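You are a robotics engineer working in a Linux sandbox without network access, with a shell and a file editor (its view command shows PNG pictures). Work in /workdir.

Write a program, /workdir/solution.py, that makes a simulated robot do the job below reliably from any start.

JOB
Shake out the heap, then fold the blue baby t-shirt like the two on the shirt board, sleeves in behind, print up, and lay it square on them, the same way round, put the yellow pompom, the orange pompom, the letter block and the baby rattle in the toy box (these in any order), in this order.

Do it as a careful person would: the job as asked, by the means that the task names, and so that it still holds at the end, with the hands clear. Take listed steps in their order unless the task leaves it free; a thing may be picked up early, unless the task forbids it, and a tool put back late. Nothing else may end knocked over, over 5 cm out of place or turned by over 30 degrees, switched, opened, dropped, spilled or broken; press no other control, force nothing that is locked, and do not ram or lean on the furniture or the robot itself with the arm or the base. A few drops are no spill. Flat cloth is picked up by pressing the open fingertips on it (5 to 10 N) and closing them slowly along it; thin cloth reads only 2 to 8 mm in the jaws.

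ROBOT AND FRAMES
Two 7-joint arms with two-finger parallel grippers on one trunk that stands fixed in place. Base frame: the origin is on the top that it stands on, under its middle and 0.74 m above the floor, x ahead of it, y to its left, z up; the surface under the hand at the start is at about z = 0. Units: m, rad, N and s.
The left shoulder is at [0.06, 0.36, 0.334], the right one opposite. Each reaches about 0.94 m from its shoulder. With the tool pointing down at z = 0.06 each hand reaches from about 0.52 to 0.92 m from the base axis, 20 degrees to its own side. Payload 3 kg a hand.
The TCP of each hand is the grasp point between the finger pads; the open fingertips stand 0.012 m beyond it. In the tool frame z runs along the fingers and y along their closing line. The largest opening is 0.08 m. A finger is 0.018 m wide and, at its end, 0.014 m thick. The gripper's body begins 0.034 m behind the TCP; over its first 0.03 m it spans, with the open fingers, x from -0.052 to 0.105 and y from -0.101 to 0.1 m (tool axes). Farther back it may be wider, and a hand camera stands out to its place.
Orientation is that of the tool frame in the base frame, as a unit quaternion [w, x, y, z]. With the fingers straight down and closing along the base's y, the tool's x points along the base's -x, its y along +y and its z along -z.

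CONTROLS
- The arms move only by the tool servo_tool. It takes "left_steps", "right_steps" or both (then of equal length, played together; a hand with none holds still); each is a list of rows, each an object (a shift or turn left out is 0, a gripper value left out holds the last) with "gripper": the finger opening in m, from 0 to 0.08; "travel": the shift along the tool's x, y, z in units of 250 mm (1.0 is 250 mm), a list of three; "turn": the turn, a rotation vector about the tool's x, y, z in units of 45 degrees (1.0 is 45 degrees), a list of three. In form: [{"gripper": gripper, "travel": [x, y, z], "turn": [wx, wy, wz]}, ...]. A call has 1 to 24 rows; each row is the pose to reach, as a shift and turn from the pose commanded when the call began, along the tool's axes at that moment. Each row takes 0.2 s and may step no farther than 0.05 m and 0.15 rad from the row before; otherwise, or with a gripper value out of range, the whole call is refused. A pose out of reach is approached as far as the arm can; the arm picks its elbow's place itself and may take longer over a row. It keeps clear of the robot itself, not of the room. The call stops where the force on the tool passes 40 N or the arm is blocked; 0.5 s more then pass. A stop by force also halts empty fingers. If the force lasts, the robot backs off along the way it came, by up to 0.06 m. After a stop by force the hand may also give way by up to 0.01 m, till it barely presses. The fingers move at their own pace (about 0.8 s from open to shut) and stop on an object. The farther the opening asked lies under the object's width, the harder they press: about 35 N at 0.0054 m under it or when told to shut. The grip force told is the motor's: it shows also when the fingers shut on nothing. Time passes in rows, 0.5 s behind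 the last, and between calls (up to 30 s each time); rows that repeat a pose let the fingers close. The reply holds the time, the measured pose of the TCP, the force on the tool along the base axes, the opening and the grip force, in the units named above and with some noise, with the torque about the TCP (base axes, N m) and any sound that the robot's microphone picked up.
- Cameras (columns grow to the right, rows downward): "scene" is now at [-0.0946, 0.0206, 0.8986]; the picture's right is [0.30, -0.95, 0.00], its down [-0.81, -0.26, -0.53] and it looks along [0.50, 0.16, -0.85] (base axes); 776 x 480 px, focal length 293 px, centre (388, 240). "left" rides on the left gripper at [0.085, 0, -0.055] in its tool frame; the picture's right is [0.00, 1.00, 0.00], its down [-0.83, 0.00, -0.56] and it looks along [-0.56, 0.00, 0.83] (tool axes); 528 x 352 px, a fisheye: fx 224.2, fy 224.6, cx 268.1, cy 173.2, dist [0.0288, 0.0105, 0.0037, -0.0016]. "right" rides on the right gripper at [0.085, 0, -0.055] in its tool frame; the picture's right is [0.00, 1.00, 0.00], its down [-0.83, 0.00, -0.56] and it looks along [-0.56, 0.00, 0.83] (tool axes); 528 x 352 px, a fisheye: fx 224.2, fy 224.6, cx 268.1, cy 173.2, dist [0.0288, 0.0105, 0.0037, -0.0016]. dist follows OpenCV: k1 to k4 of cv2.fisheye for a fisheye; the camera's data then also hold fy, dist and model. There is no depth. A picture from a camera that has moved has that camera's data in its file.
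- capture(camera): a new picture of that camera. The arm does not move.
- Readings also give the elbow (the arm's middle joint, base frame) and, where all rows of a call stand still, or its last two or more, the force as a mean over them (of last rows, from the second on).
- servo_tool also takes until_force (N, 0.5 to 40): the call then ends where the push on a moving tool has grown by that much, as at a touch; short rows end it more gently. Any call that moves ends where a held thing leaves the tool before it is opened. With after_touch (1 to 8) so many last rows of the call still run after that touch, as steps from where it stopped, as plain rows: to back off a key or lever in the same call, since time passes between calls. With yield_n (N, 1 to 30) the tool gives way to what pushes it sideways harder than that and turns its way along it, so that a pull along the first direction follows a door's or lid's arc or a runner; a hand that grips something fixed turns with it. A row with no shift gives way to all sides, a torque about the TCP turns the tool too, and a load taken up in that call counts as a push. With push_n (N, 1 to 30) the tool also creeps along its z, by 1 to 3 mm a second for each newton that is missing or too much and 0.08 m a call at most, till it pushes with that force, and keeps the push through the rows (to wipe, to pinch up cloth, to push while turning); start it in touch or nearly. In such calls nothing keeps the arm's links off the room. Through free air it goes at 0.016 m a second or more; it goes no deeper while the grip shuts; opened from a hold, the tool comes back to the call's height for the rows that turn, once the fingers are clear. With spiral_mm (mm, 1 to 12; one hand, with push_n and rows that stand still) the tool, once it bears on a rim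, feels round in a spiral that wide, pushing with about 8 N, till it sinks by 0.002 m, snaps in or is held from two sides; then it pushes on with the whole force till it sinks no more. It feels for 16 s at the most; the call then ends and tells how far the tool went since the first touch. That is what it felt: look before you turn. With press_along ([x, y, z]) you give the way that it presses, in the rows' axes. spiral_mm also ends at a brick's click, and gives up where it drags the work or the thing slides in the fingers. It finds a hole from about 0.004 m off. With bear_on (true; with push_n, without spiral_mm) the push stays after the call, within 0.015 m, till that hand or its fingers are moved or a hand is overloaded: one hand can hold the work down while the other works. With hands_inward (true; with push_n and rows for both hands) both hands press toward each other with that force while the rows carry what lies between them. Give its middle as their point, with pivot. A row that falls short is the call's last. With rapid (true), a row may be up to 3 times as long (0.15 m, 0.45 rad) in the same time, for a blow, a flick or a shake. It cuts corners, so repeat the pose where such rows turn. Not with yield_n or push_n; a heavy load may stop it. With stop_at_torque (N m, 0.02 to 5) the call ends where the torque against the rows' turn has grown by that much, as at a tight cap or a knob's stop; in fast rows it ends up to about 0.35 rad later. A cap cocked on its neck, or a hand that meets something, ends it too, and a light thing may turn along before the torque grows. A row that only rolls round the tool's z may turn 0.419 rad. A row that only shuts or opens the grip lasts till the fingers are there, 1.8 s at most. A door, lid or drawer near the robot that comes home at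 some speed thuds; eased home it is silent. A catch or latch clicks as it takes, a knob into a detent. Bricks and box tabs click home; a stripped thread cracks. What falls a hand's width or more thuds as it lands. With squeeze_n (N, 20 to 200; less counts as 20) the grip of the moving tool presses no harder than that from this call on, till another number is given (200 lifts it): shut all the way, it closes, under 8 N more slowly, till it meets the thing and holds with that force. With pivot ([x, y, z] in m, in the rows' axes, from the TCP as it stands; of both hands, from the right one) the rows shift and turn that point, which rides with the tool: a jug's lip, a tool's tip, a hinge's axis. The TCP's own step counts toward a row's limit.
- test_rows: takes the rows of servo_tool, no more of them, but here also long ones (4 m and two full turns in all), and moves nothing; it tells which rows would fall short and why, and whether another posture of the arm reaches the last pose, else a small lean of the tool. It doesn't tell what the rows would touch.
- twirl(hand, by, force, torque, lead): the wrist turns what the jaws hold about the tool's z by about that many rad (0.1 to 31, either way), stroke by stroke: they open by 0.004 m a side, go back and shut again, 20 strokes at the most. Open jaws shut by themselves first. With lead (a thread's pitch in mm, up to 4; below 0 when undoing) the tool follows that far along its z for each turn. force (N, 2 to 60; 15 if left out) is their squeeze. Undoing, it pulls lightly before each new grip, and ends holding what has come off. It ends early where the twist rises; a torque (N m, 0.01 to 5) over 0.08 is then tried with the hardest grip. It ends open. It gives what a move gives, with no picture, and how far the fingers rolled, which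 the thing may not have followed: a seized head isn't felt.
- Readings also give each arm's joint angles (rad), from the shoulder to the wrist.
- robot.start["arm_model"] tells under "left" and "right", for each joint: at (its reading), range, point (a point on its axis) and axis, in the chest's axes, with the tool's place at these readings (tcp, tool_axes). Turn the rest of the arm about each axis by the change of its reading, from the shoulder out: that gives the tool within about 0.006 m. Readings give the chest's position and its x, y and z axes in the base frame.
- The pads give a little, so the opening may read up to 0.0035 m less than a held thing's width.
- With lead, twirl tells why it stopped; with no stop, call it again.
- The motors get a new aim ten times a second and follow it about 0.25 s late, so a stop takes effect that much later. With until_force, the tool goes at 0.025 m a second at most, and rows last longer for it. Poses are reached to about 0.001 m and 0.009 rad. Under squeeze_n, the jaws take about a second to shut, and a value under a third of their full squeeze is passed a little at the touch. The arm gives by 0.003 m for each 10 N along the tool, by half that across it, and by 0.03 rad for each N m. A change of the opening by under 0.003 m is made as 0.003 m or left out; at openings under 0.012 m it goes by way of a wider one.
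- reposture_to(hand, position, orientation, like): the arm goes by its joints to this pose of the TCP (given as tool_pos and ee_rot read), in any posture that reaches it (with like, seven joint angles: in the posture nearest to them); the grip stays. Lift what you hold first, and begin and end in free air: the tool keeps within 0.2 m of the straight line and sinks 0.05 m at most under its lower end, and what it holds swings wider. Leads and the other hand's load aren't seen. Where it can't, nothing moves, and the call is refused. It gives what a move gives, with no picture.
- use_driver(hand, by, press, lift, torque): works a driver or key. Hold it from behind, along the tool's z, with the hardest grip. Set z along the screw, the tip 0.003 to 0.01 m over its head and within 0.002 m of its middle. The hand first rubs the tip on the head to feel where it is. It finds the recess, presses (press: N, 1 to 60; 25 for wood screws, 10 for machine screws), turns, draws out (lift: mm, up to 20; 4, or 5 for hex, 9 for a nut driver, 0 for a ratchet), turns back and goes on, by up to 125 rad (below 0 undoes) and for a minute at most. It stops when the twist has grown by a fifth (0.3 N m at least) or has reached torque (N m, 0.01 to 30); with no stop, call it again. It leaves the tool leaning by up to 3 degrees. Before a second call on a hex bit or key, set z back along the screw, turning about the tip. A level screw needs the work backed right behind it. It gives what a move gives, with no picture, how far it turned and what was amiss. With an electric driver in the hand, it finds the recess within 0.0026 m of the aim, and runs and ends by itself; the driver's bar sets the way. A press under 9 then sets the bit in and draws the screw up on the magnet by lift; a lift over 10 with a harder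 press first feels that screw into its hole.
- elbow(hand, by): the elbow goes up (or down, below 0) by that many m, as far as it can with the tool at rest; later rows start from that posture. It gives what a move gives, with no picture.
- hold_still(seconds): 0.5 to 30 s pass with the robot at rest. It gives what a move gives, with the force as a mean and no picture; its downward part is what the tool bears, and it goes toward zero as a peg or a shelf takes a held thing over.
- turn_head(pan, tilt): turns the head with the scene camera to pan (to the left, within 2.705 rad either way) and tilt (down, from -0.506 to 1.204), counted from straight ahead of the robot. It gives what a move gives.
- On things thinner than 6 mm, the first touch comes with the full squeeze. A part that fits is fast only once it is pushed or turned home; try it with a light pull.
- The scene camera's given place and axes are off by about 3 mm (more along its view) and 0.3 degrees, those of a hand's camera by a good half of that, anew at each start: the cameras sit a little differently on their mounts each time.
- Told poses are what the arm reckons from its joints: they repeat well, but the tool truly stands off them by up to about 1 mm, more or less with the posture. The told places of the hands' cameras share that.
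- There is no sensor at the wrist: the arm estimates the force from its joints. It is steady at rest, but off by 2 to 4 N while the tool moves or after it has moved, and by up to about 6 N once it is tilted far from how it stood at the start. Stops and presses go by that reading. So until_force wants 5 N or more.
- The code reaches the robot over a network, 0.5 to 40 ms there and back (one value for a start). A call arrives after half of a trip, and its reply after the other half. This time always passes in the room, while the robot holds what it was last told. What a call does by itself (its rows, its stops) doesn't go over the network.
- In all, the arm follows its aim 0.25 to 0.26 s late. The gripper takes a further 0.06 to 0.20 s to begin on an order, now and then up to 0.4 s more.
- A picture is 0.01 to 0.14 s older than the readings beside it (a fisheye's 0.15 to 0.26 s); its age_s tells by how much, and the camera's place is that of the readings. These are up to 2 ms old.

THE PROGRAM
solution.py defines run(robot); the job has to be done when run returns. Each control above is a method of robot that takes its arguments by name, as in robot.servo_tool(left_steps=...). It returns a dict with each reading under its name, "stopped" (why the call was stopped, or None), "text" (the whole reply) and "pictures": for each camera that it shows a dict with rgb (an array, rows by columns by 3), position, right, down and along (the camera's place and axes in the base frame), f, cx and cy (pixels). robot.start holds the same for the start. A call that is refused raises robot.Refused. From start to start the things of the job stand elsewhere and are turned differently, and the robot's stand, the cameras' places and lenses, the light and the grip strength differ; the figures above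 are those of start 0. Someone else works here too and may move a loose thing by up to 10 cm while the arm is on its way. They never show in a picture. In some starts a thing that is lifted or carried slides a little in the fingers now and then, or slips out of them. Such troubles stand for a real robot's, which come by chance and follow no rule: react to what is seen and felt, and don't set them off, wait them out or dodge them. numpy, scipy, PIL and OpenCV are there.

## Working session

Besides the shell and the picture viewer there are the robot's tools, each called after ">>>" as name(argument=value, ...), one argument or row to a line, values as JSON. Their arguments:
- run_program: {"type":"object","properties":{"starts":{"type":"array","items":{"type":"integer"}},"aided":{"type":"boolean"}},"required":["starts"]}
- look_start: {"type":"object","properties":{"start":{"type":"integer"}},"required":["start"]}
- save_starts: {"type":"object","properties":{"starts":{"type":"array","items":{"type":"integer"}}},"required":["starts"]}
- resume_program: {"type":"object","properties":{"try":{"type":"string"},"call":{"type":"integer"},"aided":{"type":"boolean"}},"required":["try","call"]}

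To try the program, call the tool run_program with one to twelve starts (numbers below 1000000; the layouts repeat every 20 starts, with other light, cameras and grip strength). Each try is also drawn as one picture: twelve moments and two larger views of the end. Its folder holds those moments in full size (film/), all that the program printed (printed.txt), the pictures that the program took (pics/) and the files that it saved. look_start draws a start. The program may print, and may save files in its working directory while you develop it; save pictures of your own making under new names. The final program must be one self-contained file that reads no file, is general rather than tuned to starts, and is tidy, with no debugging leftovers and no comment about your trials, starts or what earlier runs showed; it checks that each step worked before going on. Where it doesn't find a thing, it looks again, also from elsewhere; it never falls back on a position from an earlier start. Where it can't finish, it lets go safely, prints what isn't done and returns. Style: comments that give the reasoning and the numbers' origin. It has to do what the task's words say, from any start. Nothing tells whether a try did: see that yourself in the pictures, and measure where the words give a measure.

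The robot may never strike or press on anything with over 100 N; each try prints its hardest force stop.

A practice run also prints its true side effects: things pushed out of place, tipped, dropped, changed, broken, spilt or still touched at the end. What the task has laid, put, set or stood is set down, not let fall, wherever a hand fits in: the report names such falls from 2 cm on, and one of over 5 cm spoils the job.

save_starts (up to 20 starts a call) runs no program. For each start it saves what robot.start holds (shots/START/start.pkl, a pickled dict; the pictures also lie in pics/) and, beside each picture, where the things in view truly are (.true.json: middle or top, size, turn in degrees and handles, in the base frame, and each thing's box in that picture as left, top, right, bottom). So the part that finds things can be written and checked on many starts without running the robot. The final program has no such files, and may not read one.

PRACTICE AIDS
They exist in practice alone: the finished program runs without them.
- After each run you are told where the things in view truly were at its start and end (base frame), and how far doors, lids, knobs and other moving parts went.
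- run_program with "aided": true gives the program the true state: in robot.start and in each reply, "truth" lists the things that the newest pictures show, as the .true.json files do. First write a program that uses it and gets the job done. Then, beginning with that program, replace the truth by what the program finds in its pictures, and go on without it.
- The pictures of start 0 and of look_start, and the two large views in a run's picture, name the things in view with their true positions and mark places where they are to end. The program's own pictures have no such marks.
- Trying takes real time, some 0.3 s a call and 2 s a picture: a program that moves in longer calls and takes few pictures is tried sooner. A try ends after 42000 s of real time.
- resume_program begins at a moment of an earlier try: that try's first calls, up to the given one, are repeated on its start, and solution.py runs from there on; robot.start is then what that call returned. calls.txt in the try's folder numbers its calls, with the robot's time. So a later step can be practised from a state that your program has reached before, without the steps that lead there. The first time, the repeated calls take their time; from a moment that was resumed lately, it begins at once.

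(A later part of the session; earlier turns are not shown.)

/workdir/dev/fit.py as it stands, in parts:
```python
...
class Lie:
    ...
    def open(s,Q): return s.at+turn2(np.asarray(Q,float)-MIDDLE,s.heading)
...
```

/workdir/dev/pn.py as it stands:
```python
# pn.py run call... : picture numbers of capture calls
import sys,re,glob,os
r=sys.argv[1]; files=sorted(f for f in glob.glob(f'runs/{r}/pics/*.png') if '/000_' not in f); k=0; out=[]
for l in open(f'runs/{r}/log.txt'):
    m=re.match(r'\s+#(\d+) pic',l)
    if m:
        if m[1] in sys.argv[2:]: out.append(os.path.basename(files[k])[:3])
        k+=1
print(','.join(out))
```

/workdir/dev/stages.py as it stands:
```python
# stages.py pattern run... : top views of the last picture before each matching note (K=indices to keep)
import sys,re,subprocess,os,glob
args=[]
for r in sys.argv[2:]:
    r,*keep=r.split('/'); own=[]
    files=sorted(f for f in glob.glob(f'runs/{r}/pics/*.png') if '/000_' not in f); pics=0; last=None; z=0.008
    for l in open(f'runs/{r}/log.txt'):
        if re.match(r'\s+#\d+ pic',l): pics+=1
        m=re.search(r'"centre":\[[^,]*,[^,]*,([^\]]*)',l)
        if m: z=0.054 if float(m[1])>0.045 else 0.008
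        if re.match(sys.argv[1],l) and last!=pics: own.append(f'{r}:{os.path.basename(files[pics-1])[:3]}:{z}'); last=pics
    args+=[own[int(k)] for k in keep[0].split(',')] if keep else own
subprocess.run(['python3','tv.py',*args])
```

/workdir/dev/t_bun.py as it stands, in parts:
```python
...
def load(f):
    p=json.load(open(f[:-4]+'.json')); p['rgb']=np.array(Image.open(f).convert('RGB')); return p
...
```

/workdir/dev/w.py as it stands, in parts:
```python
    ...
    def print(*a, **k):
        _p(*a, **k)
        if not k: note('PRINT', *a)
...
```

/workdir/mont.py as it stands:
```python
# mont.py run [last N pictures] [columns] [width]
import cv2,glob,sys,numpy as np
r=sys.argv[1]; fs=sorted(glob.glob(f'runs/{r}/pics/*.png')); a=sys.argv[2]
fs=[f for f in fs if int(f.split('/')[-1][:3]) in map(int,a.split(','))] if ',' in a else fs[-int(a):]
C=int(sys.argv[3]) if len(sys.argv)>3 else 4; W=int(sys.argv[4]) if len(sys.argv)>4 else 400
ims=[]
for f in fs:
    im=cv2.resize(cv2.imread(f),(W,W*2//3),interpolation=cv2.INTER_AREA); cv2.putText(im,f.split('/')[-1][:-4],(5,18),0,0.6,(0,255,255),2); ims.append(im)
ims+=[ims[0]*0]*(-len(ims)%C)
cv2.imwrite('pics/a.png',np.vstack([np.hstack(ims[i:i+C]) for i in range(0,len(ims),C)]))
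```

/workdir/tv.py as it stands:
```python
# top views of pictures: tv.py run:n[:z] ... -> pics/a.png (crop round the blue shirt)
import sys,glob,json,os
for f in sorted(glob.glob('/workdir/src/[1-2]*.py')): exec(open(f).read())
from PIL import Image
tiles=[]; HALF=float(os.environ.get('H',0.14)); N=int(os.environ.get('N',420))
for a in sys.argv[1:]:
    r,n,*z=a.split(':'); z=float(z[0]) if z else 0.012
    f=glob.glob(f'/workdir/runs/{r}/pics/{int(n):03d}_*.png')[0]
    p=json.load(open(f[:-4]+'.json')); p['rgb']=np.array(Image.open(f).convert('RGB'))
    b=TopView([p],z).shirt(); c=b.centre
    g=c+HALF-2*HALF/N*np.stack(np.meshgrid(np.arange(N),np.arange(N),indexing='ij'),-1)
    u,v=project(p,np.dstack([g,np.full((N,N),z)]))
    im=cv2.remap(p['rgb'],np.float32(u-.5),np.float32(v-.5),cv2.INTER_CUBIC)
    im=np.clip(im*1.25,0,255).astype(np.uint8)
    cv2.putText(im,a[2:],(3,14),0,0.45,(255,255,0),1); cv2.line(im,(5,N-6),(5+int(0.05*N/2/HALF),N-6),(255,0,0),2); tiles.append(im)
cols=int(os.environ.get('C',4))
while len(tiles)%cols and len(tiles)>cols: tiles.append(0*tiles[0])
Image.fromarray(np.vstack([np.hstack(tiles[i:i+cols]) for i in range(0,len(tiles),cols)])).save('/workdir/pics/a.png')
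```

View /workdir/runs/045_start2/film.png

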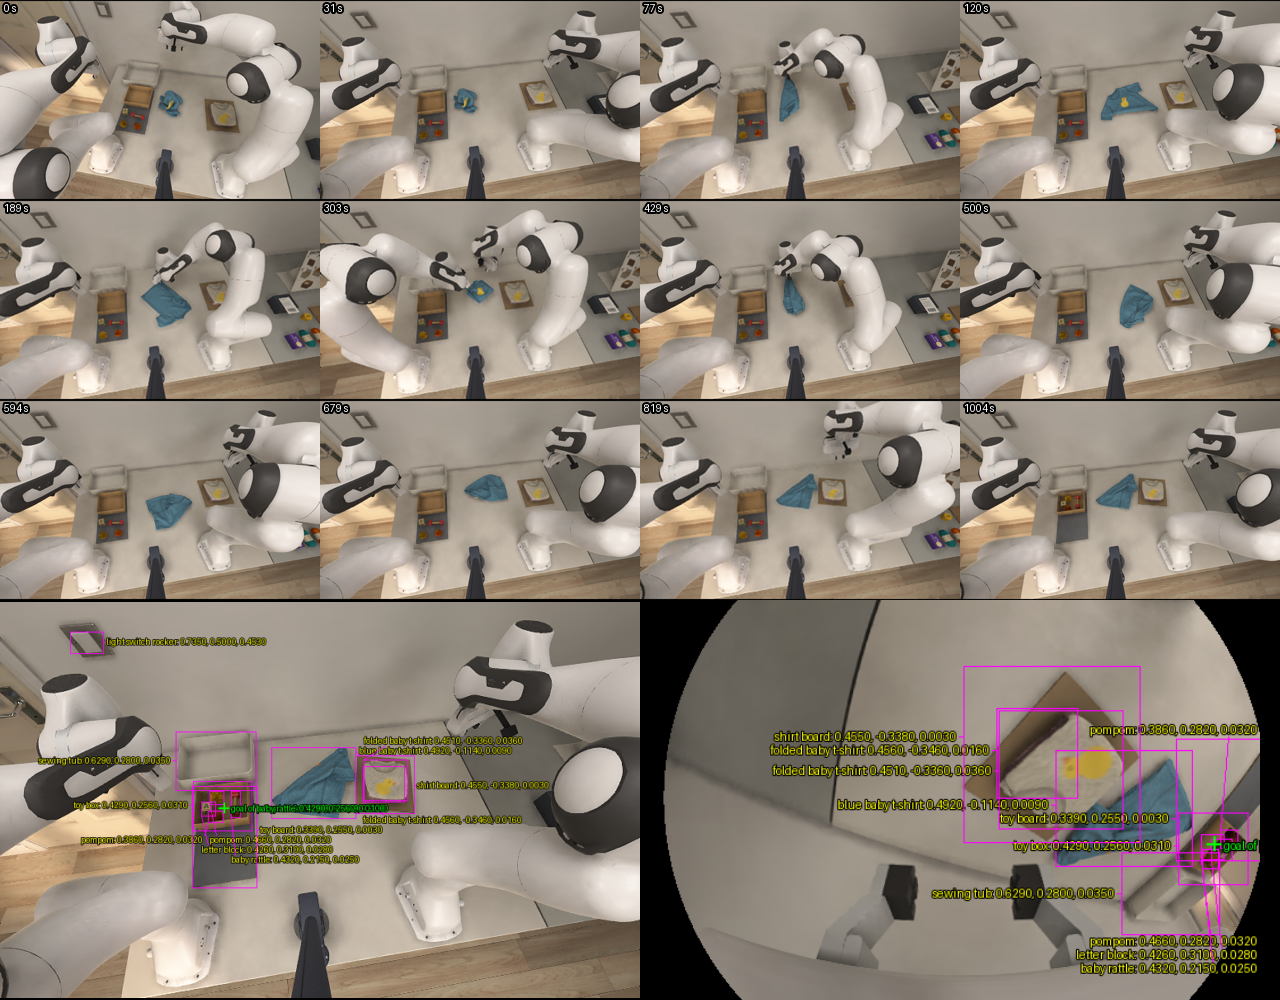

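```bash
cd /workdir; grep -B3 -A3 'passed its limit' runs/045_start2/log.txt runs/045_start11/log.txt runs/045_start17/log.txt -h | grep -v 'truth\| pic' | cut -c1-300; python3 - <<'E'
import json
for s in range(20):
    t=json.load(open(f'/workdir/shots/{s}/pics/000_scene.true.json'))['things']
    d={x['name']:x for x in t}
    b=[x for x in t if 'toy box' in x['name']]; p=[x for x in t if 'shirt board' in x['name']]
    print(s,[(x['name'],[round(v,3) for v in (x.get('centre') or x.get('top') or x.get('middle'))[:2]],x.get('turn_deg',x.get('turn'))) for x in b+p])
print(t[0])
E
```

```text
   #150 [3216s t=244.0] 3 l:[0.243,-0.213,0.046] Fz-0 w47.5 e0.55 r:[0.33,-0.304,0.044] Fz0 w46.8 e0.64  
   #151 [3250s t=246.1] 4 until_force l:[0.249,-0.217,0.018] Fz2 w47.3 e0.53 r:[0.327,-0.296,0.018] Fz-1 w46.8 e0.62 stopped in row 4 (left hand): the force on the tool changed by as much as was asked; the commanded pose now li 
   #152 [3282s t=247.7] 7 push_n l:[0.256,-0.212,0.018] Fz3 w9.6 e0.53 r:[0.333,-0.291,0.017] Fz3 w10.8 e0.62 stopped in row 6 (right hand): the force on the tool passed its limit at 60 N (the readings are from after the 
   #153 [3302s t=248.4] 1 l:[0.256,-0.212,0.019] Fz1 w3.4 e0.53 r:[0.332,-0.29,0.019] Fz-1 w4.1 e0.62  
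   #154 [3422s t=252.5] 18 l:[0.515,-0.007,0.037] Fz1 w3.4 e0.54 r:[0.574,-0.099,0.036] Fz1 w4.1 e0.54  
   #155 [3449s t=253.4] 1 l:[0.515,-0.007,0.037] Fz1 w17.3 e0.54 r:[0.574,-0.099,0.036] Fz1 w18.0 e0.54  
--
   #319 [7055s t=501.9] 3 l:[0.548,-0.276,0.046] Fz-1 w40.0 e0.33 r:[0.393,-0.426,0.046] Fz-3 w40.3 e0.63  
   #320 [7076s t=504.1] 5 until_force l:[0.54,-0.283,0.016] Fz0 w40.0 e0.28 r:[0.395,-0.426,0.014] Fz-1 w40.3 e0.61 stopped in row 5 (right hand): the force on the tool changed by as much as was asked; the commanded pose now l 
   #321 [7106s t=505.8] 7 push_n l:[0.533,-0.277,0.016] Fz2 w5.4 e0.33 r:[0.388,-0.42,0.016] Fz1 w5.8 e0.61 stopped in row 6 (right hand): the force on the tool passed its limit at 52 N (the readings are from after the 
   #322 [7142s t=507.8] 1 l:[0.533,-0.276,0.017] Fz1 w2.3 e0.33 r:[0.389,-0.42,0.016] Fz0 w2.6 e0.61  
   #323 [7264s t=513.2] 23 l:[0.624,-0.094,0.398] Fz-1 w2.2 e0.57 r:[0.693,-0.284,0.399] Fz-2 w2.5 e0.65  
   #324 [7308s t=515.4] 5 rapid l:[0.624,-0.094,0.397] Fz1 w2.2 e0.58 r:[0.693,-0.286,0.397] Fz-0 w2.5 e0.65  
--
   #428 [8849s t=666.6] 3 l:[0.296,-0.263,0.046] Fz0 w47.0 e0.52 r:[0.361,-0.383,0.045] Fz0 w47.1 e0.63  
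   #429 [8873s t=668.7] 4 until_force l:[0.3,-0.268,0.017] Fz-0 w47.0 e0.50 r:[0.361,-0.374,0.018] Fz-2 w47.1 e0.61 stopped in row 4 (right hand): the force on the tool changed by as much as was asked; the commanded pose now l 
   #430 [8913s t=670.4] 7 push_n l:[0.312,-0.268,0.018] Fz4 w5.6 e0.49 r:[0.373,-0.369,0.018] Fz-0 w6.0 e0.61 stopped in row 6 (right hand): the force on the tool passed its limit at 40 N (the readings are from after the 
   #431 [8946s t=671.6] 1 l:[0.312,-0.267,0.018] Fz2 w3.1 e0.50 r:[0.373,-0.369,0.018] Fz-2 w4.4 e0.61  
   #432 [9069s t=675.4] 16 l:[0.6,-0.159,0.036] Fz0 w3.1 e0.45 r:[0.622,-0.278,0.038] Fz-2 w4.4 e0.54  
   #433 [9108s t=676.5] 1 l:[0.6,-0.159,0.035] Fz1 w17.0 e0.45 r:[0.622,-0.278,0.038] Fz-3 w18.4 e0.54  
--
   #375 [8469s t=648.7] 3 l:[0.31,-0.051,0.045] Fz-0 w40.6 e0.59 r:[0.311,-0.248,0.045] Fz-1 w39.8 e0.64  
   #376 [8492s t=650.8] 4 until_force l:[0.31,-0.051,0.016] Fz-1 w40.6 e0.57 r:[0.311,-0.254,0.016] Fz3 w39.8 e0.62 stopped in row 4 (right hand): the force on the tool changed by as much as was asked; the commanded pose now l 
   #377 [8538s t=652.9] 7 push_n l:[0.327,-0.052,0.014] Fz1 w3.1 e0.57 r:[0.329,-0.253,0.016] Fz12 w2.7 e0.61 stopped in row 7 (right hand): the force on the tool passed its limit at 52 N (the readings are from after the 
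   #378 [8552s t=653.7] 1 l:[0.327,-0.052,0.015] Fz-0 w3.1 e0.57 r:[0.329,-0.253,0.017] Fz-1 w2.7 e0.61  
   #379 [8639s t=658.2] 19 l:[0.188,-0.203,0.49] Fz-2 w2.7 e0.65 r:[0.257,-0.395,0.49] Fz-0 w2.7 e0.53  
   #380 [8661s t=659.2] 2 until_force l:[0.186,-0.193,0.489] Fz-1 w2.7 e0.65 r:[0.261,-0.404,0.49] Fz-2 w2.7 e0.53  
0 [('toy box', [0.472, 0.168], None), ('toy box', [0.472, 0.168], None)]
1 [('toy box', [0.474, 0.176], None), ('toy box', [0.474, 0.176], None)]
2 [('toy box', [0.429, 0.255], None), ('toy box', [0.429, 0.255], None)]
3 [('toy box', [0.467, 0.184], None), ('toy box', [0.467, 0.184], None)]
4 [('toy box', [0.469, 0.186], None), ('toy box', [0.469, 0.186], None)]
5 [('toy box', [0.416, 0.146], None), ('toy box', [0.416, 0.146], None)]
6 [('toy box', [0.479, 0.155], None), ('toy box', [0.479, 0.155], None)]
7 [('toy box', [0.465, 0.165], None), ('toy box', [0.465, 0.165], None)]
8 [('toy box', [0.471, 0.235], None), ('toy box', [0.471, 0.235], None)]
9 [('toy box', [0.479, 0.155], None), ('toy box', [0.479, 0.155], None)]
10 [('toy box', [0.479, 0.255], None), ('toy box', [0.479, 0.255], None)]
11 [('toy box', [0.473, 0.12], None), ('toy box', [0.473, 0.12], None)]
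12 [('toy box', [0.478, 0.271], None), ('toy box', [0.478, 0.271], None)]
13 [('toy box', [0.465, 0.247], None), ('toy box', [0.465, 0.247], None)]
14 [('toy box', [0.467, 0.199], None), ('toy box', [0.467, 0.199], None)]
15 [('toy box', [0.464, 0.23], None), ('toy box', [0.464, 0.23], None)]
16 [('toy box', [0.479, 0.205], None), ('toy box', [0.479, 0.205], None)]
17 [('toy box', [0.468, 0.163], None), ('toy box', [0.468, 0.163], None)]
18 [('toy box', [0.479, 0.155], None), ('toy box', [0.479, 0.155], None)]
19 [('toy box', [0.476, 0.191], None), ('toy box', [0.476, 0.191], None)]
{'name': 'blue baby t-shirt', 'centre': [0.462, -0.074, 0.03], 'corners': [[0.435, -0.007, 0.016], [0.416, -0.163, 0.01], [0.518, -0.149, 0.002], [0.502, 0.002, 0.028]], 'top_z': 0.097, 'own_corners': [[0.477, -0.103, 0.001], [0.414, -0.128, 0.002], [0.385, -0.109, 0.001], [0.524, -0.022, 0.001]], 'lies_open': 0.22, 'neck': [0.426, -0.087, 0.034], 'box': [392, 218, 447, 267]}
```

```bash
cd /workdir; echo pinches $(cat runs/*/log.txt | grep -c ' 7 push_n'); grep -H 'passed its limit' runs/*/log.txt | sed 's/the readings.*//' | cut -c1-250; cat src/70_toys.py
```

```text
pinches 645
runs/009_start12/log.txt:   #202 [607s t=199.4] 6 until_force r:[0.529,0.155,0.036] Fz1 w64.6 g0 stopped in row 6 (right hand): the force on the tool passed its limit at 40 N (
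runs/009_start7/log.txt:   #169 [571s t=188.9] 6 until_force r:[0.552,0.044,0.035] Fz-2 w65.2 g0 stopped in row 6 (right hand): the force on the tool passed its limit at 40 N (
runs/014_start13/log.txt:   #48 [1262s t=79.1] 17 l:[0.579,0.085,0.083] Fz4 w1.8 e0.57 r:[0.449,-0.268,0.081] Fz1 w2.4 e0.55 stopped in row 13 (left hand): the force on the tool passed its limit at 48 N (
runs/014_start13/log.txt:SETBACK the left hand did not get where it was sent: stopped in row 13 (left hand): the force on the tool passed its limit at 48 N (
runs/014_start9/log.txt:   #82 [1886s t=134.1] 1 l:[0.402,-0.103,0.015] Fz2 w5.6 e0.51 r:[0.397,-0.321,0.014] Fz4 w2.7 e0.61 stopped in row 1 (right hand): the force on the tool passed its limit at 47 N (
runs/027_start18/log.txt:   #146 [2986s t=199.4] 7 push_n l:[0.448,-0.052,0.016] Fz2 w2.4 e0.54 r:[0.32,-0.235,0.015] Fz9 w2.4 e0.62 stopped in row 7 (right hand): the force on the tool passed its limit at 55 N (
runs/027_start2/log.txt:   #100 [2082s t=137.2] 7 push_n l:[0.346,0.025,0.015] Fz1 w4.1 e0.58 r:[0.347,-0.188,0.014] Fz4 w2.4 e0.61 stopped in row 7 (right hand): the force on the tool passed its limit at 43 N (
runs/027_start8/log.txt:   #153 [2730s t=185.6] 4 until_force l:[0.549,-0.193,0.018] Fz0 w39.9 e0.42 r:[0.352,-0.248,0.018] Fz3 w39.9 e0.61 stopped in row 4 (right hand): the force on the tool passed its limit at 40 N (
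runs/027_start8/log.txt:   #231 [4124s t=317.6] 3 l:[0.364,0.141,0.048] Fz2 w40.0 e0.62 r:[0.209,-0.036,0.047] Fz1 w39.7 e0.62 stopped in row 3 (left hand): the force on the tool passed its limit at 59 N (
runs/027_start8/log.txt:SETBACK the hands did not get where they were sent: stopped in row 3 (left hand): the force on the tool passed its limit at 59 N (
runs/029_start16/log.txt:   #18 [281s t=246.0] 4 until_force r:[0.399,-0.226,0.018] Fz1 w47.8 e0.60 stopped in row 4 (right hand): the force on the tool passed its limit at 40 N (
runs/030_start16/log.txt:   #34 [523s t=264.4] 4 until_force r:[0.396,-0.127,0.018] Fz2 w47.6 e0.58 stopped in row 4 (right hand): the force on the tool passed its limit at 40 N (
runs/031_start0/log.txt:   #88 [182s t=116.6] 5 until_force r:[0.455,-0.542,0.053] Fz3 w0.4 e0.61 stopped in row 5 (right hand): the force on the tool passed its limit at 49 N (
runs/031_start18/log.txt:   #8 [25s t=14.6] 4 until_force r:[0.293,-0.548,0.021] Fz-2 w80.0 e0.58 stopped in row 4 (right hand): the force on the tool passed its limit at 40 N (
runs/031_start18/log.txt:   #19 [71s t=35.0] 10 push_n r:[0.422,-0.515,0.021] Fz-4 w80.0 e0.55 stopped in row 10 (right hand): the force on the tool passed its limit at 40 N (
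runs/031_start18/log.txt:play stopped in row 10 (right hand): the force on the tool passed its limit at 40 N (
runs/031_start7/log.txt:   #16 [65s t=33.2] 4 until_force r:[0.45,-0.486,0.02] Fz-1 w79.9 e0.59 stopped in row 4 (right hand): the force on the tool passed its limit at 41 N (
runs/033_start8/log.txt:   #53 [196s t=102.3] 13 until_force r:[0.45,-0.785,0.012] Fz2 w0.2 e0.53 stopped in row 12 (right hand): the force on the tool passed its limit at 40 N (
runs/036_start5/log.txt:   #23 [76s t=32.4] 15 r:[0.427,-0.354,0.016] Fz1 w79.9 e0.60 stopped in row 3 (right hand): the force on the tool passed its limit at 40 N (
runs/036_start5/log.txt:SETBACK the hands did not get where they were sent: stopped in row 3 (right hand): the force on the tool passed its limit at 40 N (
runs/037_start2/log.txt:   #126 [1837s t=203.6] 7 push_n r:[0.238,-0.05,0.014] Fz16 w32.4 e0.59 stopped in row 4 (right hand): the force on the tool passed its limit at 51 N (
runs/037_start7/log.txt:   #181 [2931s t=322.5] 7 push_n r:[0.341,-0.399,0.015] Fz3 w39.4 e0.61 stopped in row 1 (right hand): the force on the tool passed its limit at 56 N (
runs/045_start11/log.txt:   #321 [7106s t=505.8] 7 push_n l:[0.533,-0.277,0.016] Fz2 w5.4 e0.33 r:[0.388,-0.42,0.016] Fz1 w5.8 e0.61 stopped in row 6 (right hand): the force on the tool passed its limit at 52 N (
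runs/045_start11/log.txt:   #430 [8913s t=670.4] 7 push_n l:[0.312,-0.268,0.018] Fz4 w5.6 e0.49 r:[0.373,-0.369,0.018] Fz-0 w6.0 e0.61 stopped in row 6 (right hand): the force on the tool passed its limit at 40 N (
runs/045_start17/log.txt:   #377 [8538s t=652.9] 7 push_n l:[0.327,-0.052,0.014] Fz1 w3.1 e0.57 r:[0.329,-0.253,0.016] Fz12 w2.7 e0.61 stopped in row 7 (right hand): the force on the tool passed its limit at 52 N (
runs/045_start2/log.txt:   #152 [3282s t=247.7] 7 push_n l:[0.256,-0.212,0.018] Fz3 w9.6 e0.53 r:[0.333,-0.291,0.017] Fz3 w10.8 e0.62 stopped in row 6 (right hand): the force on the tool passed its limit at 60 N (


# ---------------------------------------------------------------- the toys

# Where each toy goes in the box (its axes) and the bearing along which the jaws close there. The
# fingers then have room beside every toy in turn; the pompoms, which roll, come last.
SLOTS = {RATTLE: ((0, -0.042), np.pi / 2), BLOCK: ((-0.008, 0.058), 0),
         YELLOW: ((0.04, 0.018), np.pi / 2), ORANGE: ((-0.04, 0.018), np.pi / 2)}
BOX_INSIDE = BOX_SIZE - 0.006
CARRY_HEIGHT = 0.105    # a held toy hangs up to 0.03 under the TCP and has to clear the rim
RELEASE = 0.013         # the jaws open this much wider than a toy's unsqueezed width to let it go
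LEANS = (0, -0.15, 0.15, -0.3, 0.3, -0.45, 0.45)    # about the closing line, so both fingertips stay level


def ease(pose):
    """How easy a pose is for the right arm, on the scale of a gap in m.

    Its wrist, 0.25 up the tool, is best 0.22 or more from the left shoulder and within 0.76 of its own.
    """
    wrist = pose.at + 0.25 * pose.lean
    excess = max(0.22 - length(wrist - SHOULDER['left']), 0) + max(length(wrist - SHOULDER['right']) - 0.76, 0)
    return -0.1 * excess - 0.008 * length(pose.lean) - 0.001 * abs(wrist_turn('right', pose))


def footprint(toy, flare):
    """Points round a held toy and the fingers, with y along the closing line; fingers thicken upward."""
    fingers = edge_points(rectangle(0.018, toy.width + RELEASE + 2 * flare), 0.009)[0]
    if toy in (YELLOW, ORANGE):
        return np.vstack([fingers, toy.sides[0] / 2 * unit(np.arange(12) * np.pi / 6)])
    return np.vstack([fingers, edge_points(rectangle(*toy.sides), 0.009)[0]])


def gap_to_toys(points, toys):
    gaps = [length(points - place.at) - toy.sides[0] / 2 if toy in (YELLOW, ORANGE) else gap_to(place, toy.sides, points)
            for toy, place in toys.items()]
    return np.min([np.ones(points.shape[:-1]), *gaps], 0).min(-1)


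class Toys:
    """The right hand carries the toys, since they lie too near the left arm's foot. The left one watches."""

    def __init__(self, rig, desk):
        self.rig, self.desk, self.box = rig, desk, desk.box
        self.places, self.set_down = {}, {}

    def in_box(self, place):
        return gap_to(self.box, BOX_INSIDE, place.at) < 0

    def ground(self, place):
        if self.in_box(place):
            return BOX_FLOOR
        return TOY_BOARD_TOP if gap_to(self.desk.toy_board, (0.35, 0.2), place.at) < 0 else 0.0

    def overview(self, shift):
        """Find the box and the toys from the right hand; the other cameras fill in what it misses."""
        self.rig.move({'right': Pose(self.box.at + (-0.09, -0.15) + shift, 0.34, np.pi / 2),
                       'left': Pose(self.box.at + (-0.03, 0.33), 0.4, -np.pi / 2, lean=(0, 0.25))}, rest=1)
        box, self.places = None, {}
        for camera in ('right', 'left', 'scene'):
            pictures = [self.rig.picture(camera)]
            box = box or find_box(pictures)
            self.places = {**find_toys(pictures, box or self.box), **self.places}
            if box and len(self.places) == len(SLOTS):
                break
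        if box is None:
            raise Setback('the toy box was not found')
        self.box = box
        # A toy that was felt to land in the box and shows nowhere else lies hidden behind a wall.
        for toy, own in self.set_down.items():
            self.places.setdefault(toy, Place(box.world(own.at), box.heading + own.heading))

    def room(self, others):
        toys = [(place, toy.sides, self.ground(place) + 2 * toy.half_height) for toy, place in others.items()]
        return functools.partial(room_among, [*self.desk.fixed, (self.box, BOX_SIZE, BOX_RIM), *toys])

    def best(self, options, height):
        """Of (merit, pose) pairs, the best pose that the arm can come down to from that height."""
        options = [(merit + ease(pose), pose) for merit, pose in options if abs(wrist_turn('right', pose)) < WRIST_RANGE]
        for _, pose in sorted(options, key=lambda option: -option[0])[:20]:
            if self.rig.reaches({'right': [pose.raised(height), pose]}):
                return pose
        raise Setback('a toy or its place in the box is out of reach')

    def grasp_pose(self, toy):
        """A pose with room for the hand and for the fingers, which open to 0.011 a side of the toy."""
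        place, opening, count = self.places[toy], toy.width + 0.022, {RATTLE: 2, BLOCK: 4}.get(toy, 16)
        others = {other: at for other, at in self.places.items() if other is not toy}
        # The TCP stays high enough for the gripper's body to pass over the box's rim.
        z = self.ground(place) + max(toy.half_height, 0.021) + (0.006 if toy is BLOCK else 0)
        options = []
        for facing, lean in itertools.product(place.heading + 2 * np.pi * np.arange(count) / count, LEANS):
            pose = Pose(place.at, z, facing, opening, lean * unit(facing))
            fingers = Place(pose.at, facing).world(edge_points(rectangle(0.018, opening + 0.04))[0])
            walls = np.abs(gap_to(self.box, BOX_SIZE, fingers)).min()
            if hand_room(self.room(others), pose) > 0.004:
                options.append((min(gap_to_toys(fingers, others), walls, 0.012), pose))
        return self.best(options, 0.14)

    def pick(self, toy):
        """Grasp a toy where the hand's own camera has just seen it; gives the pose of the grasp."""
        for _ in range(3):
            pose = self.grasp_pose(toy)
            self.rig.move({'right': pose.raised(0.14)}, rest=1)
            seen = find_toys([self.rig.picture('right')], self.box).get(toy)
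            if seen is None:
                raise Setback(f'the {toy.name} is no longer where it was seen')
            self.places[toy] = seen
            askew = wrap(seen.heading - pose.facing, np.pi if toy is RATTLE else np.pi / 2) * (toy in (RATTLE, BLOCK))
            if length(seen.at - pose.at) < 0.015 and abs(askew) < 0.3:
                break
        pose = pose.but(at=seen.at, facing=pose.facing + askew, lean=turned(pose.lean, askew))
        self.rig.move({'right': pose.raised(0.075)})
        self.rig.feel_down({'right': pose})
        if self.rig.pose('right').z > pose.z + 0.005:
            raise Setback(f'the hand stopped short of the {toy.name}')
        self.rig.grip({'right': 0})
        # A pompom squeezes to half its width; a block that reads too wide is held by its corners.
        if not self.holds(toy) or self.rig.opening('right') > toy.width + 0.007:
            raise Setback(f'the jaws did not get the {toy.name}')
        return pose.but(grip=0)

    def holds(self, toy):
        return self.rig.opening('right') > 0.25 * toy.width

    def slot(self, toy, grasp):
        """Where to set the toy down: near its slot, but clear of the walls and of what is in the box."""
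        own, closing = SLOTS[toy]
        others = {other: at for other, at in self.places.items() if other is not toy}
        spots = self.box.world(lattice(*2 * [np.arange(-0.064, 0.065, 0.004)]))
        z, options = grasp.z - self.ground(self.places[toy]) + BOX_FLOOR, []
        # A pompom may be set down at any lean; the others keep near the lean that they were taken at.
        taken = float(grasp.lean @ unit(grasp.facing))
        for quarter in range(4):
            facing = self.box.heading + closing + (quarter + 1) * np.pi / 2
            low, high = (spots[:, None] + turned(footprint(toy, flare), facing) for flare in (0.018, 0.026))
            gap = np.minimum(gap_to_toys(low, others), -gap_to(self.box, BOX_INSIDE, high).max(1))
            merit = np.minimum(gap, 0.007) - 0.05 * length(spots - self.box.world(own)) - 0.003 * (quarter % 2)
            for lean in LEANS if toy in (YELLOW, ORANGE) else taken + np.array([0, -0.12, 0.12]):
                pose = Pose((0, 0), z, facing, 0, lean * unit(facing))
                merits = np.where(hand_room(self.room(others), pose, spots) > 0.002, merit, -1)
                if merits.max() > -0.02:
                    options.append((merits.max(), pose.but(at=spots[merits.argmax()])))
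        return self.best(options, CARRY_HEIGHT)

    def lower(self, pose):
        """Lower a held toy till it touches; gives how far over the pose that was."""
        self.rig.feel_down({'right': pose.raised(pose.z - 0.004)})
        return self.rig.pose('right').z - pose.z

    def let_go(self, opening):
        self.rig.grip({'right': opening})
        self.rig.move({'right': self.rig.pose('right').raised(0.14)})

    def watch(self):
        """The cardboard round the box as the left hand sees it."""
        view = TopView([self.rig.picture('left')], BOX_RIM)
        return (view.cardboard() & view.seen & (gap_to(self.box, BOX_SIZE, GRID) < 0.1)).astype(np.uint8)

    def carry(self, toy):
        before = cv2.dilate(self.watch(), square(5))
        grasp = self.pick(toy)
        self.set_down.pop(toy, None)
        try:
            self.rig.move({'right': grasp.raised(CARRY_HEIGHT)})
            pose = self.slot(toy, grasp)
            self.rig.move({'right': pose.raised(CARRY_HEIGHT)})
            # The hand hides much of the box now, but a box shifted by 0.02 shows more new cardboard than a toy has.
            if (self.watch() > before).sum() * CELL ** 2 > 0.003:
                raise Setback('the toy box has been moved')
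            # A toy that has slid in the fingers touches early, but by less than another toy's height.
            if self.lower(pose) > 0.02 or not self.holds(toy):
                raise Setback(f'the {toy.name} did not get down into the box')
        except Setback:
            if self.holds(toy):
                self.rig.move({'right': [self.rig.pose('right').raised(CARRY_HEIGHT), grasp.raised(CARRY_HEIGHT)]})
                self.lower(grasp)
            raise
        self.set_down[toy] = Place(self.box.own(pose.at), pose.facing - self.box.heading)
        self.let_go(toy.width + RELEASE)

    def put_away(self):
        tries, missing = dict.fromkeys(SLOTS, 0), list(SLOTS)
        shifts = itertools.cycle([(0.06, -0.05), (-0.06, -0.03), (0, 0.04)])
        shift = (0, 0)
        self.rig.park()
        for _ in range(4 * len(SLOTS)):
            try:
                self.overview(shift)
                missing = [toy for toy in SLOTS if toy not in self.places or not self.in_box(self.places[toy])]
                if not missing:
                    return
                shown = [toy for toy in missing if toy in self.places]
                if not shown:
                    raise Setback('a toy was not found')
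                toy = min(shown, key=lambda toy: tries[toy] // 2)
                tries[toy] += 1
                self.carry(toy)
                shift = (0, 0)
            except Setback as setback:
                report(setback)
                self.let_go(0.065)
                self.rig.park()
                shift = next(shifts)
        raise GiveUp('not in the toy box: ' + ', '.join(toy.name for toy in missing))
```

```bash
cd /workdir; grep -n -B16 -A2 'pile of folded shirts was not found' runs/045_start19/log.txt | grep -v truth | cut -c1-200; python3 dev/pn.py 045_start19 196 198 200 202 204; for s in 2 15 17 0 11; do echo "== $s"; grep '^open_out\|^close\|^lay_out\|^stretch\|SETBACK\|^hop\|PRINT' runs/045_start$s/log.txt | cut -c1-170; done
```

```text
238-   #191 [4769s t=345.1] 1 l:[0.45,-0.374,0.072] Fz-0 w20.3 e0.38 r:[0.439,-0.506,0.073] Fz0 w19.1 e0.63  
239-   #192 [4835s t=347.2] 7 l:[0.48,-0.375,0.163] Fz-0 w40.6 e0.40 r:[0.468,-0.506,0.163] Fz-2 w40.2 e0.65  
240-   #194 [4854s t=351.7] 20 l:[0.381,0.36,0.301] Fz-2 w40.6 e0.63  
241-   #195 [4864s t=355.4] 16 r:[0.46,-0.454,0.32] Fz-1 w40.2 e0.66  
242-   #196 pic right
244-bundle [ 0.416 -0.445] 361.8 sides [0.181 0.177] fill 0.94 duck [-0.027  0.012] 640 grips [ 0.055  0.077  0.043 -0.052]
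245-   #197 [4868s t=356.4] 2 r:[0.46,-0.454,0.3] Fz2 w40.2 e0.66  
246-   #198 pic right
248-   #199 [4876s t=358.6] 4 r:[0.54,-0.451,0.381] Fz1 w40.2 e0.65  
249-   #200 pic right
251-   #201 [4882s t=360.5] 5 r:[0.398,-0.457,0.359] Fz-2 w40.2 e0.66  
252-   #202 pic right
254:SETBACK the pile of folded shirts was not found
255-   #203 [4886s t=361.4] 1 l:[0.382,0.36,0.301] Fz-1 w40.6 e0.63 r:[0.398,-0.457,0.359] Fz-2 w40.2 e0.66  
256-   #205 [4892s t=363.3] 7 l:[0.38,0.36,0.3] Fz-1 w40.6 e0.63 r:[0.42,-0.52,0.3] Fz-1 w40.2 e0.65  
231,233,235,237
== 2
open_out: area 0.0244 shown 0.17 flat False up False holds [] at [ 0.484 -0.06 ] 178.0
stretch to [ 0.36  -0.123] 330.0 way -174.0 cost 0.051
open_out: area 0.066 shown 0.57 flat False up True holds [1, 3] at [ 0.347 -0.14 ] 41.0
lay_out 1 to [ 0.4   -0.143] 220.0 cost 0.019 best 0.019 crossing [41. 40.]
open_out: area 0.0887 shown 0.68 flat True up False holds [0, 1, 3] at [ 0.404 -0.151] 221.0
close: flat True area 0.0881 [ 0.41  -0.155] 220.8 costs [0.0, 0.0, 0.0, 0.0]
SETBACK the cloth is not in the jaws
SETBACK the cloth is not in the jaws
hop to [ 0.429 -0.36 ] -0.0 leans [0.32, 0.24, 0.24, 0.32] costs [0.014 0.014]
SETBACK the shirt is not folded neatly
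open_out: area 0.0287 shown 0.25 flat False up False holds [1] at [ 0.441 -0.1  ] 94.0
stretch to [ 0.5   -0.153] 230.0 way 14.0 cost 0.051
open_out: area 0.0476 shown 0.24 flat False up False holds [1] at [ 0.52  -0.156] 237.0
lay_out 1 to [ 0.4   -0.143] 220.0 cost 0.018 best 0.018 crossing [-4. 40.]
open_out: area 0.0554 shown 0.28 flat False up False holds [1] at [ 0.325 -0.21 ] 151.0
lay_out 1 to [ 0.4   -0.143] 220.0 cost 0.081 best 0.073 crossing [-99.  40.]
open_out: area 0.0551 shown 0.31 flat False up False holds [0, 1] at [ 0.298 -0.171] 344.0
lay_out 0 to [ 0.4   -0.123] 40.0 cost 0.034 best 0.034 crossing [44. 40.]
open_out: area 0.0582 shown 0.34 flat False up False holds [0, 1] at [ 0.279 -0.163] 342.0
lay_out 1 to [ 0.46  -0.153] 30.0 cost 0.016 best 0.016 crossing [-18.  30.]
open_out: area 0.0571 shown 0.28 flat False up False holds [1] at [ 0.481 -0.06 ] 278.0
lay_out 1 to [ 0.46  -0.153] 30.0 cost 0.074 best 0.074 crossing [-82.  30.]
open_out: area 0.0557 shown 0.28 flat False up False holds [0, 1] at [ 0.556 -0.201] 174.0
stretch to [ 0.46  -0.093] 250.0 way 34.0 cost 0.054
PRINT Not done with the shirt: the shirt could not be laid out flat.
SETBACK the hands did not get where they were sent: stopped in row 3 (right hand): the arm was blocked (hand on something outside); the commanded pose is now the measured
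SETBACK the hands did not get where they were sent: stopped in row 3 (right hand): the arm was blocked (hand on something outside); the commanded pose is now the measured
SETBACK the hands did not get where they were sent: stopped in row 3 (right hand): the arm was blocked (hand on something outside); the commanded pose is now the measured
SETBACK the hands did not get where they were sent: stopped in row 3 (right hand): the arm was blocked (hand on something outside); the commanded pose is now the measured
SETBACK the hands did not get where they were sent: stopped in row 3 (right hand): the arm was blocked (hand on something outside); the commanded pose is now the measured
SETBACK the hands did not get where they were sent: stopped in row 3 (right hand): the arm was blocked (hand on something outside); the commanded pose is now the measured
SETBACK the hands did not get where they were sent: stopped in row 3 (right hand): the arm was blocked (hand on something outside); the commanded pose is now the measured
PRINT Not done with putting the shirt board back: the shirt board does not go where it is pushed.
== 15
open_out: area 0.0214 shown 0.15 flat False up False holds [] at [ 0.569 -0.034] 113.0
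stretch to [ 0.4   -0.129] 330.0 way -174.0 cost 0.05
open_out: area 0.0614 shown 0.51 flat False up True holds [0, 3] at [ 0.389 -0.159] 184.0
lay_out 0 to [ 0.42  -0.149] 30.0 cost 0.032 best 0.032 crossing [ 4. 30.]
open_out: area 0.093 shown 0.78 flat True up False holds [0, 1, 2, 3] at [ 0.424 -0.143] 31.0
close: flat True area 0.0909 [ 0.422 -0.142] 31.2 costs [0.0, 0.003, 0.0, 0.003]
hop to [ 0.393 -0.447] 10.0 leans [0.32, 0.12, 0.24, 0.32] costs [0.016 0.014]
SETBACK the shirt is not folded neatly
open_out: area 0.0334 shown 0.26 flat False up False holds [0, 1] at [ 0.462 -0.136] 86.0
stretch to [ 0.54  -0.179] 230.0 way 14.0 cost 0.051
open_out: area 0.0519 shown 0.35 flat False up False holds [3] at [ 0.595 -0.171] 64.0
lay_out 3 to [ 0.48  -0.149] 210.0 cost 0.051 best 0.051 crossing [-16. -40.]
open_out: area 0.0732 shown 0.32 flat False up True holds [1, 3] at [ 0.473 -0.193] 72.0
lay_out 1 to [ 0.42  -0.169] 210.0 cost 0.033 best 0.033 crossing [72. 30.]
SETBACK the cloth is not in the jaws
open_out: area 0.0699 shown 0.34 flat False up True holds [1, 3] at [ 0.463 -0.205] 78.0
stretch to [ 0.36  -0.199] 0.0 way -144.0 cost 0.054
open_out: area 0.0586 shown 0.22 flat False up False holds [0, 1] at [ 0.384 -0.228] 78.0
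lay_out 0 to [ 0.42  -0.149] 30.0 cost 0.032 best 0.032 crossing [35. 30.]
open_out: area 0.0569 shown 0.24 flat False up False holds [0] at [ 0.402 -0.192] 294.0
lay_out 0 to [ 0.42  -0.149] 30.0 cost 0.07 best 0.07 crossing [24. 30.]
open_out: area 0.0572 shown 0.27 flat False up False holds [0] at [ 0.434 -0.176] 29.0
lay_out 0 to [ 0.44  -0.149] 60.0 cost 0.079 best 0.07 crossing [29. 60.]
SETBACK the hands did not get where they were sent: None
PRINT Not done with the shirt: the shirt could not be laid out flat.
== 17
open_out: area 0.0249 shown 0.18 flat False up False holds [] at [ 0.529 -0.11 ] 178.0
stretch to [ 0.4  -0.23] 330.0 way -174.0 cost 0.05
open_out: area 0.0593 shown 0.5 flat False up True holds [1, 3] at [ 0.375 -0.226] 41.0
lay_out 1 to [ 0.42 -0.23] 210.0 cost 0.018 best 0.018 crossing [41. 30.]
open_out: area 0.0891 shown 0.7 flat True up False holds [0, 1, 2, 3] at [ 0.431 -0.231] 215.0
close: flat False area 0.0889 [ 0.438 -0.234] 215.5 costs [0.0, 0.0, 0.0, 0.0]
lay_out 0 to [ 0.48 -0.26] 200.0 cost 0.032 best 0.032 crossing [35. 20.]
open_out: area 0.0876 shown 0.71 flat True up False holds [0, 1] at [ 0.455 -0.263] 199.0
close: flat True area 0.0879 [ 0.461 -0.266] 199.2 costs [0.024, 0.0, 0.0, 0.0]
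hop to [ 0.429 -0.383] 7.0 leans [0.12, 0.32, 0.32, 0.24] costs [0.015 0.013]
SETBACK the shirt is not folded neatly
open_out: area 0.0271 shown 0.25 flat False up False holds [0] at [ 0.319 -0.02 ] 256.0
stretch to [ 0.56 -0.28] 210.0 way -6.0 cost 0.051
open_out: area 0.051 shown 0.35 flat False up False holds [0, 2] at [ 0.642 -0.282] 49.0
lay_out 0 to [ 0.48 -0.26] 200.0 cost 0.036 best 0.036 crossing [-12.  20.]
open_out: area 0.0505 shown 0.27 flat False up False holds [0] at [ 0.511 -0.27 ] 284.0
lay_out 0 to [ 0.48 -0.26] 200.0 cost 0.069 best 0.069 crossing [17. 20.]
open_out: area 0.0503 shown 0.34 flat False up False holds [3] at [ 0.631 -0.227] 291.0
lay_out 3 to [ 0.48 -0.16] 210.0 cost 0.051 best 0.051 crossing [  1. -40.]
open_out: area 0.0818 shown 0.49 flat False up False holds [1, 2, 3] at [ 0.442 -0.167] 68.0
close: flat False area 0.0822 [ 0.449 -0.172] 68.1 costs [0.0, 0.011, 0.0, 0.0]
lay_out 2 to [ 0.5  -0.21] 130.0 cost 0.059 best 0.059 crossing [ 0. 20.]
open_out: area 0.0809 shown 0.42 flat False up True holds [0, 1, 2, 3] at [ 0.487 -0.207] 130.0
lay_out 1 to [ 0.5  -0.25] 30.0 cost 0.022 best 0.022 crossing [-50.  30.]
PRINT Not done with the shirt: the shirt could not be laid out flat.
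== 0
open_out: area 0.0209 shown 0.16 flat False up False holds [] at [ 0.566 -0.141] 111.0
stretch to [ 0.4   -0.232] 330.0 way -174.0 cost 0.05
open_out: area 0.0397 shown 0.23 flat False up False holds [1] at [ 0.35  -0.239] 334.0
lay_out 1 to [ 0.5   -0.243] 30.0 cost 0.016 best 0.016 crossing [35. 30.]
open_out: area 0.0692 shown 0.44 flat False up True holds [0, 3] at [ 0.459 -0.236] 135.0
lay_out 3 to [ 0.5   -0.213] 130.0 cost 0.054 best 0.054 crossing [24. 20.]
open_out: area 0.0924 shown 0.86 flat True up True holds [0, 1, 2, 3] at [ 0.491 -0.196] 125.0
lay_out 1 to [ 0.5   -0.243] 30.0 cost 0.03 best 0.03 crossing [-55.  30.]
open_out: area 0.0893 shown 0.75 flat True up False holds [0, 1, 3] at [ 0.486 -0.248] 31.0
close: flat True area 0.089 [ 0.492 -0.245] 30.3 costs [0.0, 0.003, 0.0, 0.005]
SETBACK the shirt is not folded neatly
open_out: area 0.0296 shown 0.23 flat False up False holds [] at [ 0.3   -0.316] 212.0
SETBACK the shirt is not in view
open_out: area 0.0377 shown 0.2 flat False up False holds [1] at [ 0.513 -0.051] 26.0
lay_out 1 to [ 0.42  -0.222] 210.0 cost 0.027 best 0.027 crossing [61. 30.]
open_out: area 0.0579 shown 0.28 flat False up True holds [] at [ 0.369 -0.237] 255.0
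stretch to [ 0.56  -0.272] 210.0 way -6.0 cost 0.051
open_out: area 0.0613 shown 0.45 flat False up False holds [1, 3] at [ 0.588 -0.281] 224.0
lay_out 1 to [ 0.42  -0.222] 210.0 cost 0.02 best 0.02 crossing [44. 30.]
open_out: area 0.0806 shown 0.47 flat False up False holds [0, 1, 2] at [ 0.411 -0.23 ] 207.0
close: flat False area 0.0801 [ 0.413 -0.225] 206.6 costs [0.006, 0.0, 0.0, 0.0]
lay_out 0 to [ 0.48  -0.242] 200.0 cost 0.032 best 0.032 crossing [27. 20.]
PRINT Not done with the shirt: the shirt could not be laid out flat.
== 11
open_out: area 0.0207 shown 0.13 flat False up False holds [] at [ 0.371 -0.152] 260.0
stretch to [ 0.56  -0.288] 220.0 way 4.0 cost 0.05
open_out: area 0.0626 shown 0.54 flat False up False holds [1, 2] at [ 0.565 -0.299] 149.0
lay_out 1 to [ 0.44  -0.268] 200.0 cost 0.018 best 0.018 crossing [-31.  20.]
open_out: area 0.0851 shown 0.61 flat False up False holds [0, 1, 3] at [ 0.442 -0.287] 200.0
close: flat False area 0.0863 [ 0.456 -0.285] 200.9 costs [0.003, 0.0, 0.0, 0.0]
lay_out 0 to [ 0.48  -0.258] 200.0 cost 0.032 best 0.032 crossing [20. 20.]
open_out: area 0.0855 shown 0.71 flat True up False holds [0, 1] at [ 0.456 -0.264] 201.0
close: flat True area 0.087 [ 0.469 -0.263] 200.9 costs [0.003, 0.0, 0.0, 0.0]
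SETBACK the shirt is not folded neatly
open_out: area 0.0261 shown 0.22 flat False up False holds [] at [ 0.669 -0.25 ] 22.0
SETBACK no edge of the shirt can be reached
open_out: area 0.0409 shown 0.22 flat False up False holds [] at [ 0.457 -0.218] 357.0
SETBACK the shirt is not in view
open_out: area 0.0302 shown 0.23 flat False up False holds [] at [ 0.516 -0.272] 249.0
stretch to [ 0.38  -0.248] 320.0 way 176.0 cost 0.051
open_out: area 0.0673 shown 0.59 flat False up True holds [1, 2] at [ 0.363 -0.253] 314.0
lay_out 1 to [ 0.44  -0.268] 200.0 cost 0.03 best 0.03 crossing [-46.  20.]
open_out: area 0.0827 shown 0.47 flat False up False holds [0, 1, 2] at [ 0.427 -0.249] 199.0
close: flat False area 0.0853 [ 0.444 -0.247] 197.5 costs [0.003, 0.0, 0.007, 0.007]
lay_out 0 to [ 0.48  -0.258] 200.0 cost 0.032 best 0.032 crossing [19. 20.]
open_out: area 0.0846 shown 0.59 flat True up False holds [0, 1] at [ 0.456 -0.269] 198.0
close: flat True area 0.0876 [ 0.468 -0.268] 199.2 costs [0.003, 0.0, 0.0, 0.0]
SETBACK the cloth is not in the jaws
hop to [ 0.395 -0.436] -1.0 leans [0.32, 0.24, 0.32, 0.24] costs [0.014 0.014]
SETBACK the shirt is not folded neatly
PRINT Not done with the shirt: the shirt could not be laid out flat.
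SETBACK the hand stopped short of the baby rattle
```

```bash
cd /workdir; H=0.28 N=220 C=7 python3 dev/stages.py 'open_out' 045_start2/3,4,5,6,7,8,9 045_start15/3,4,5,6,7,8,9 045_start17/4,5,6,7,8,9,1 045_start0/5,6,7,8,9,1,2; cp pics/a.png pics/b.png; python3 mont.py 045_start19 233,235,237 3 500
```

```text
(no output)
```

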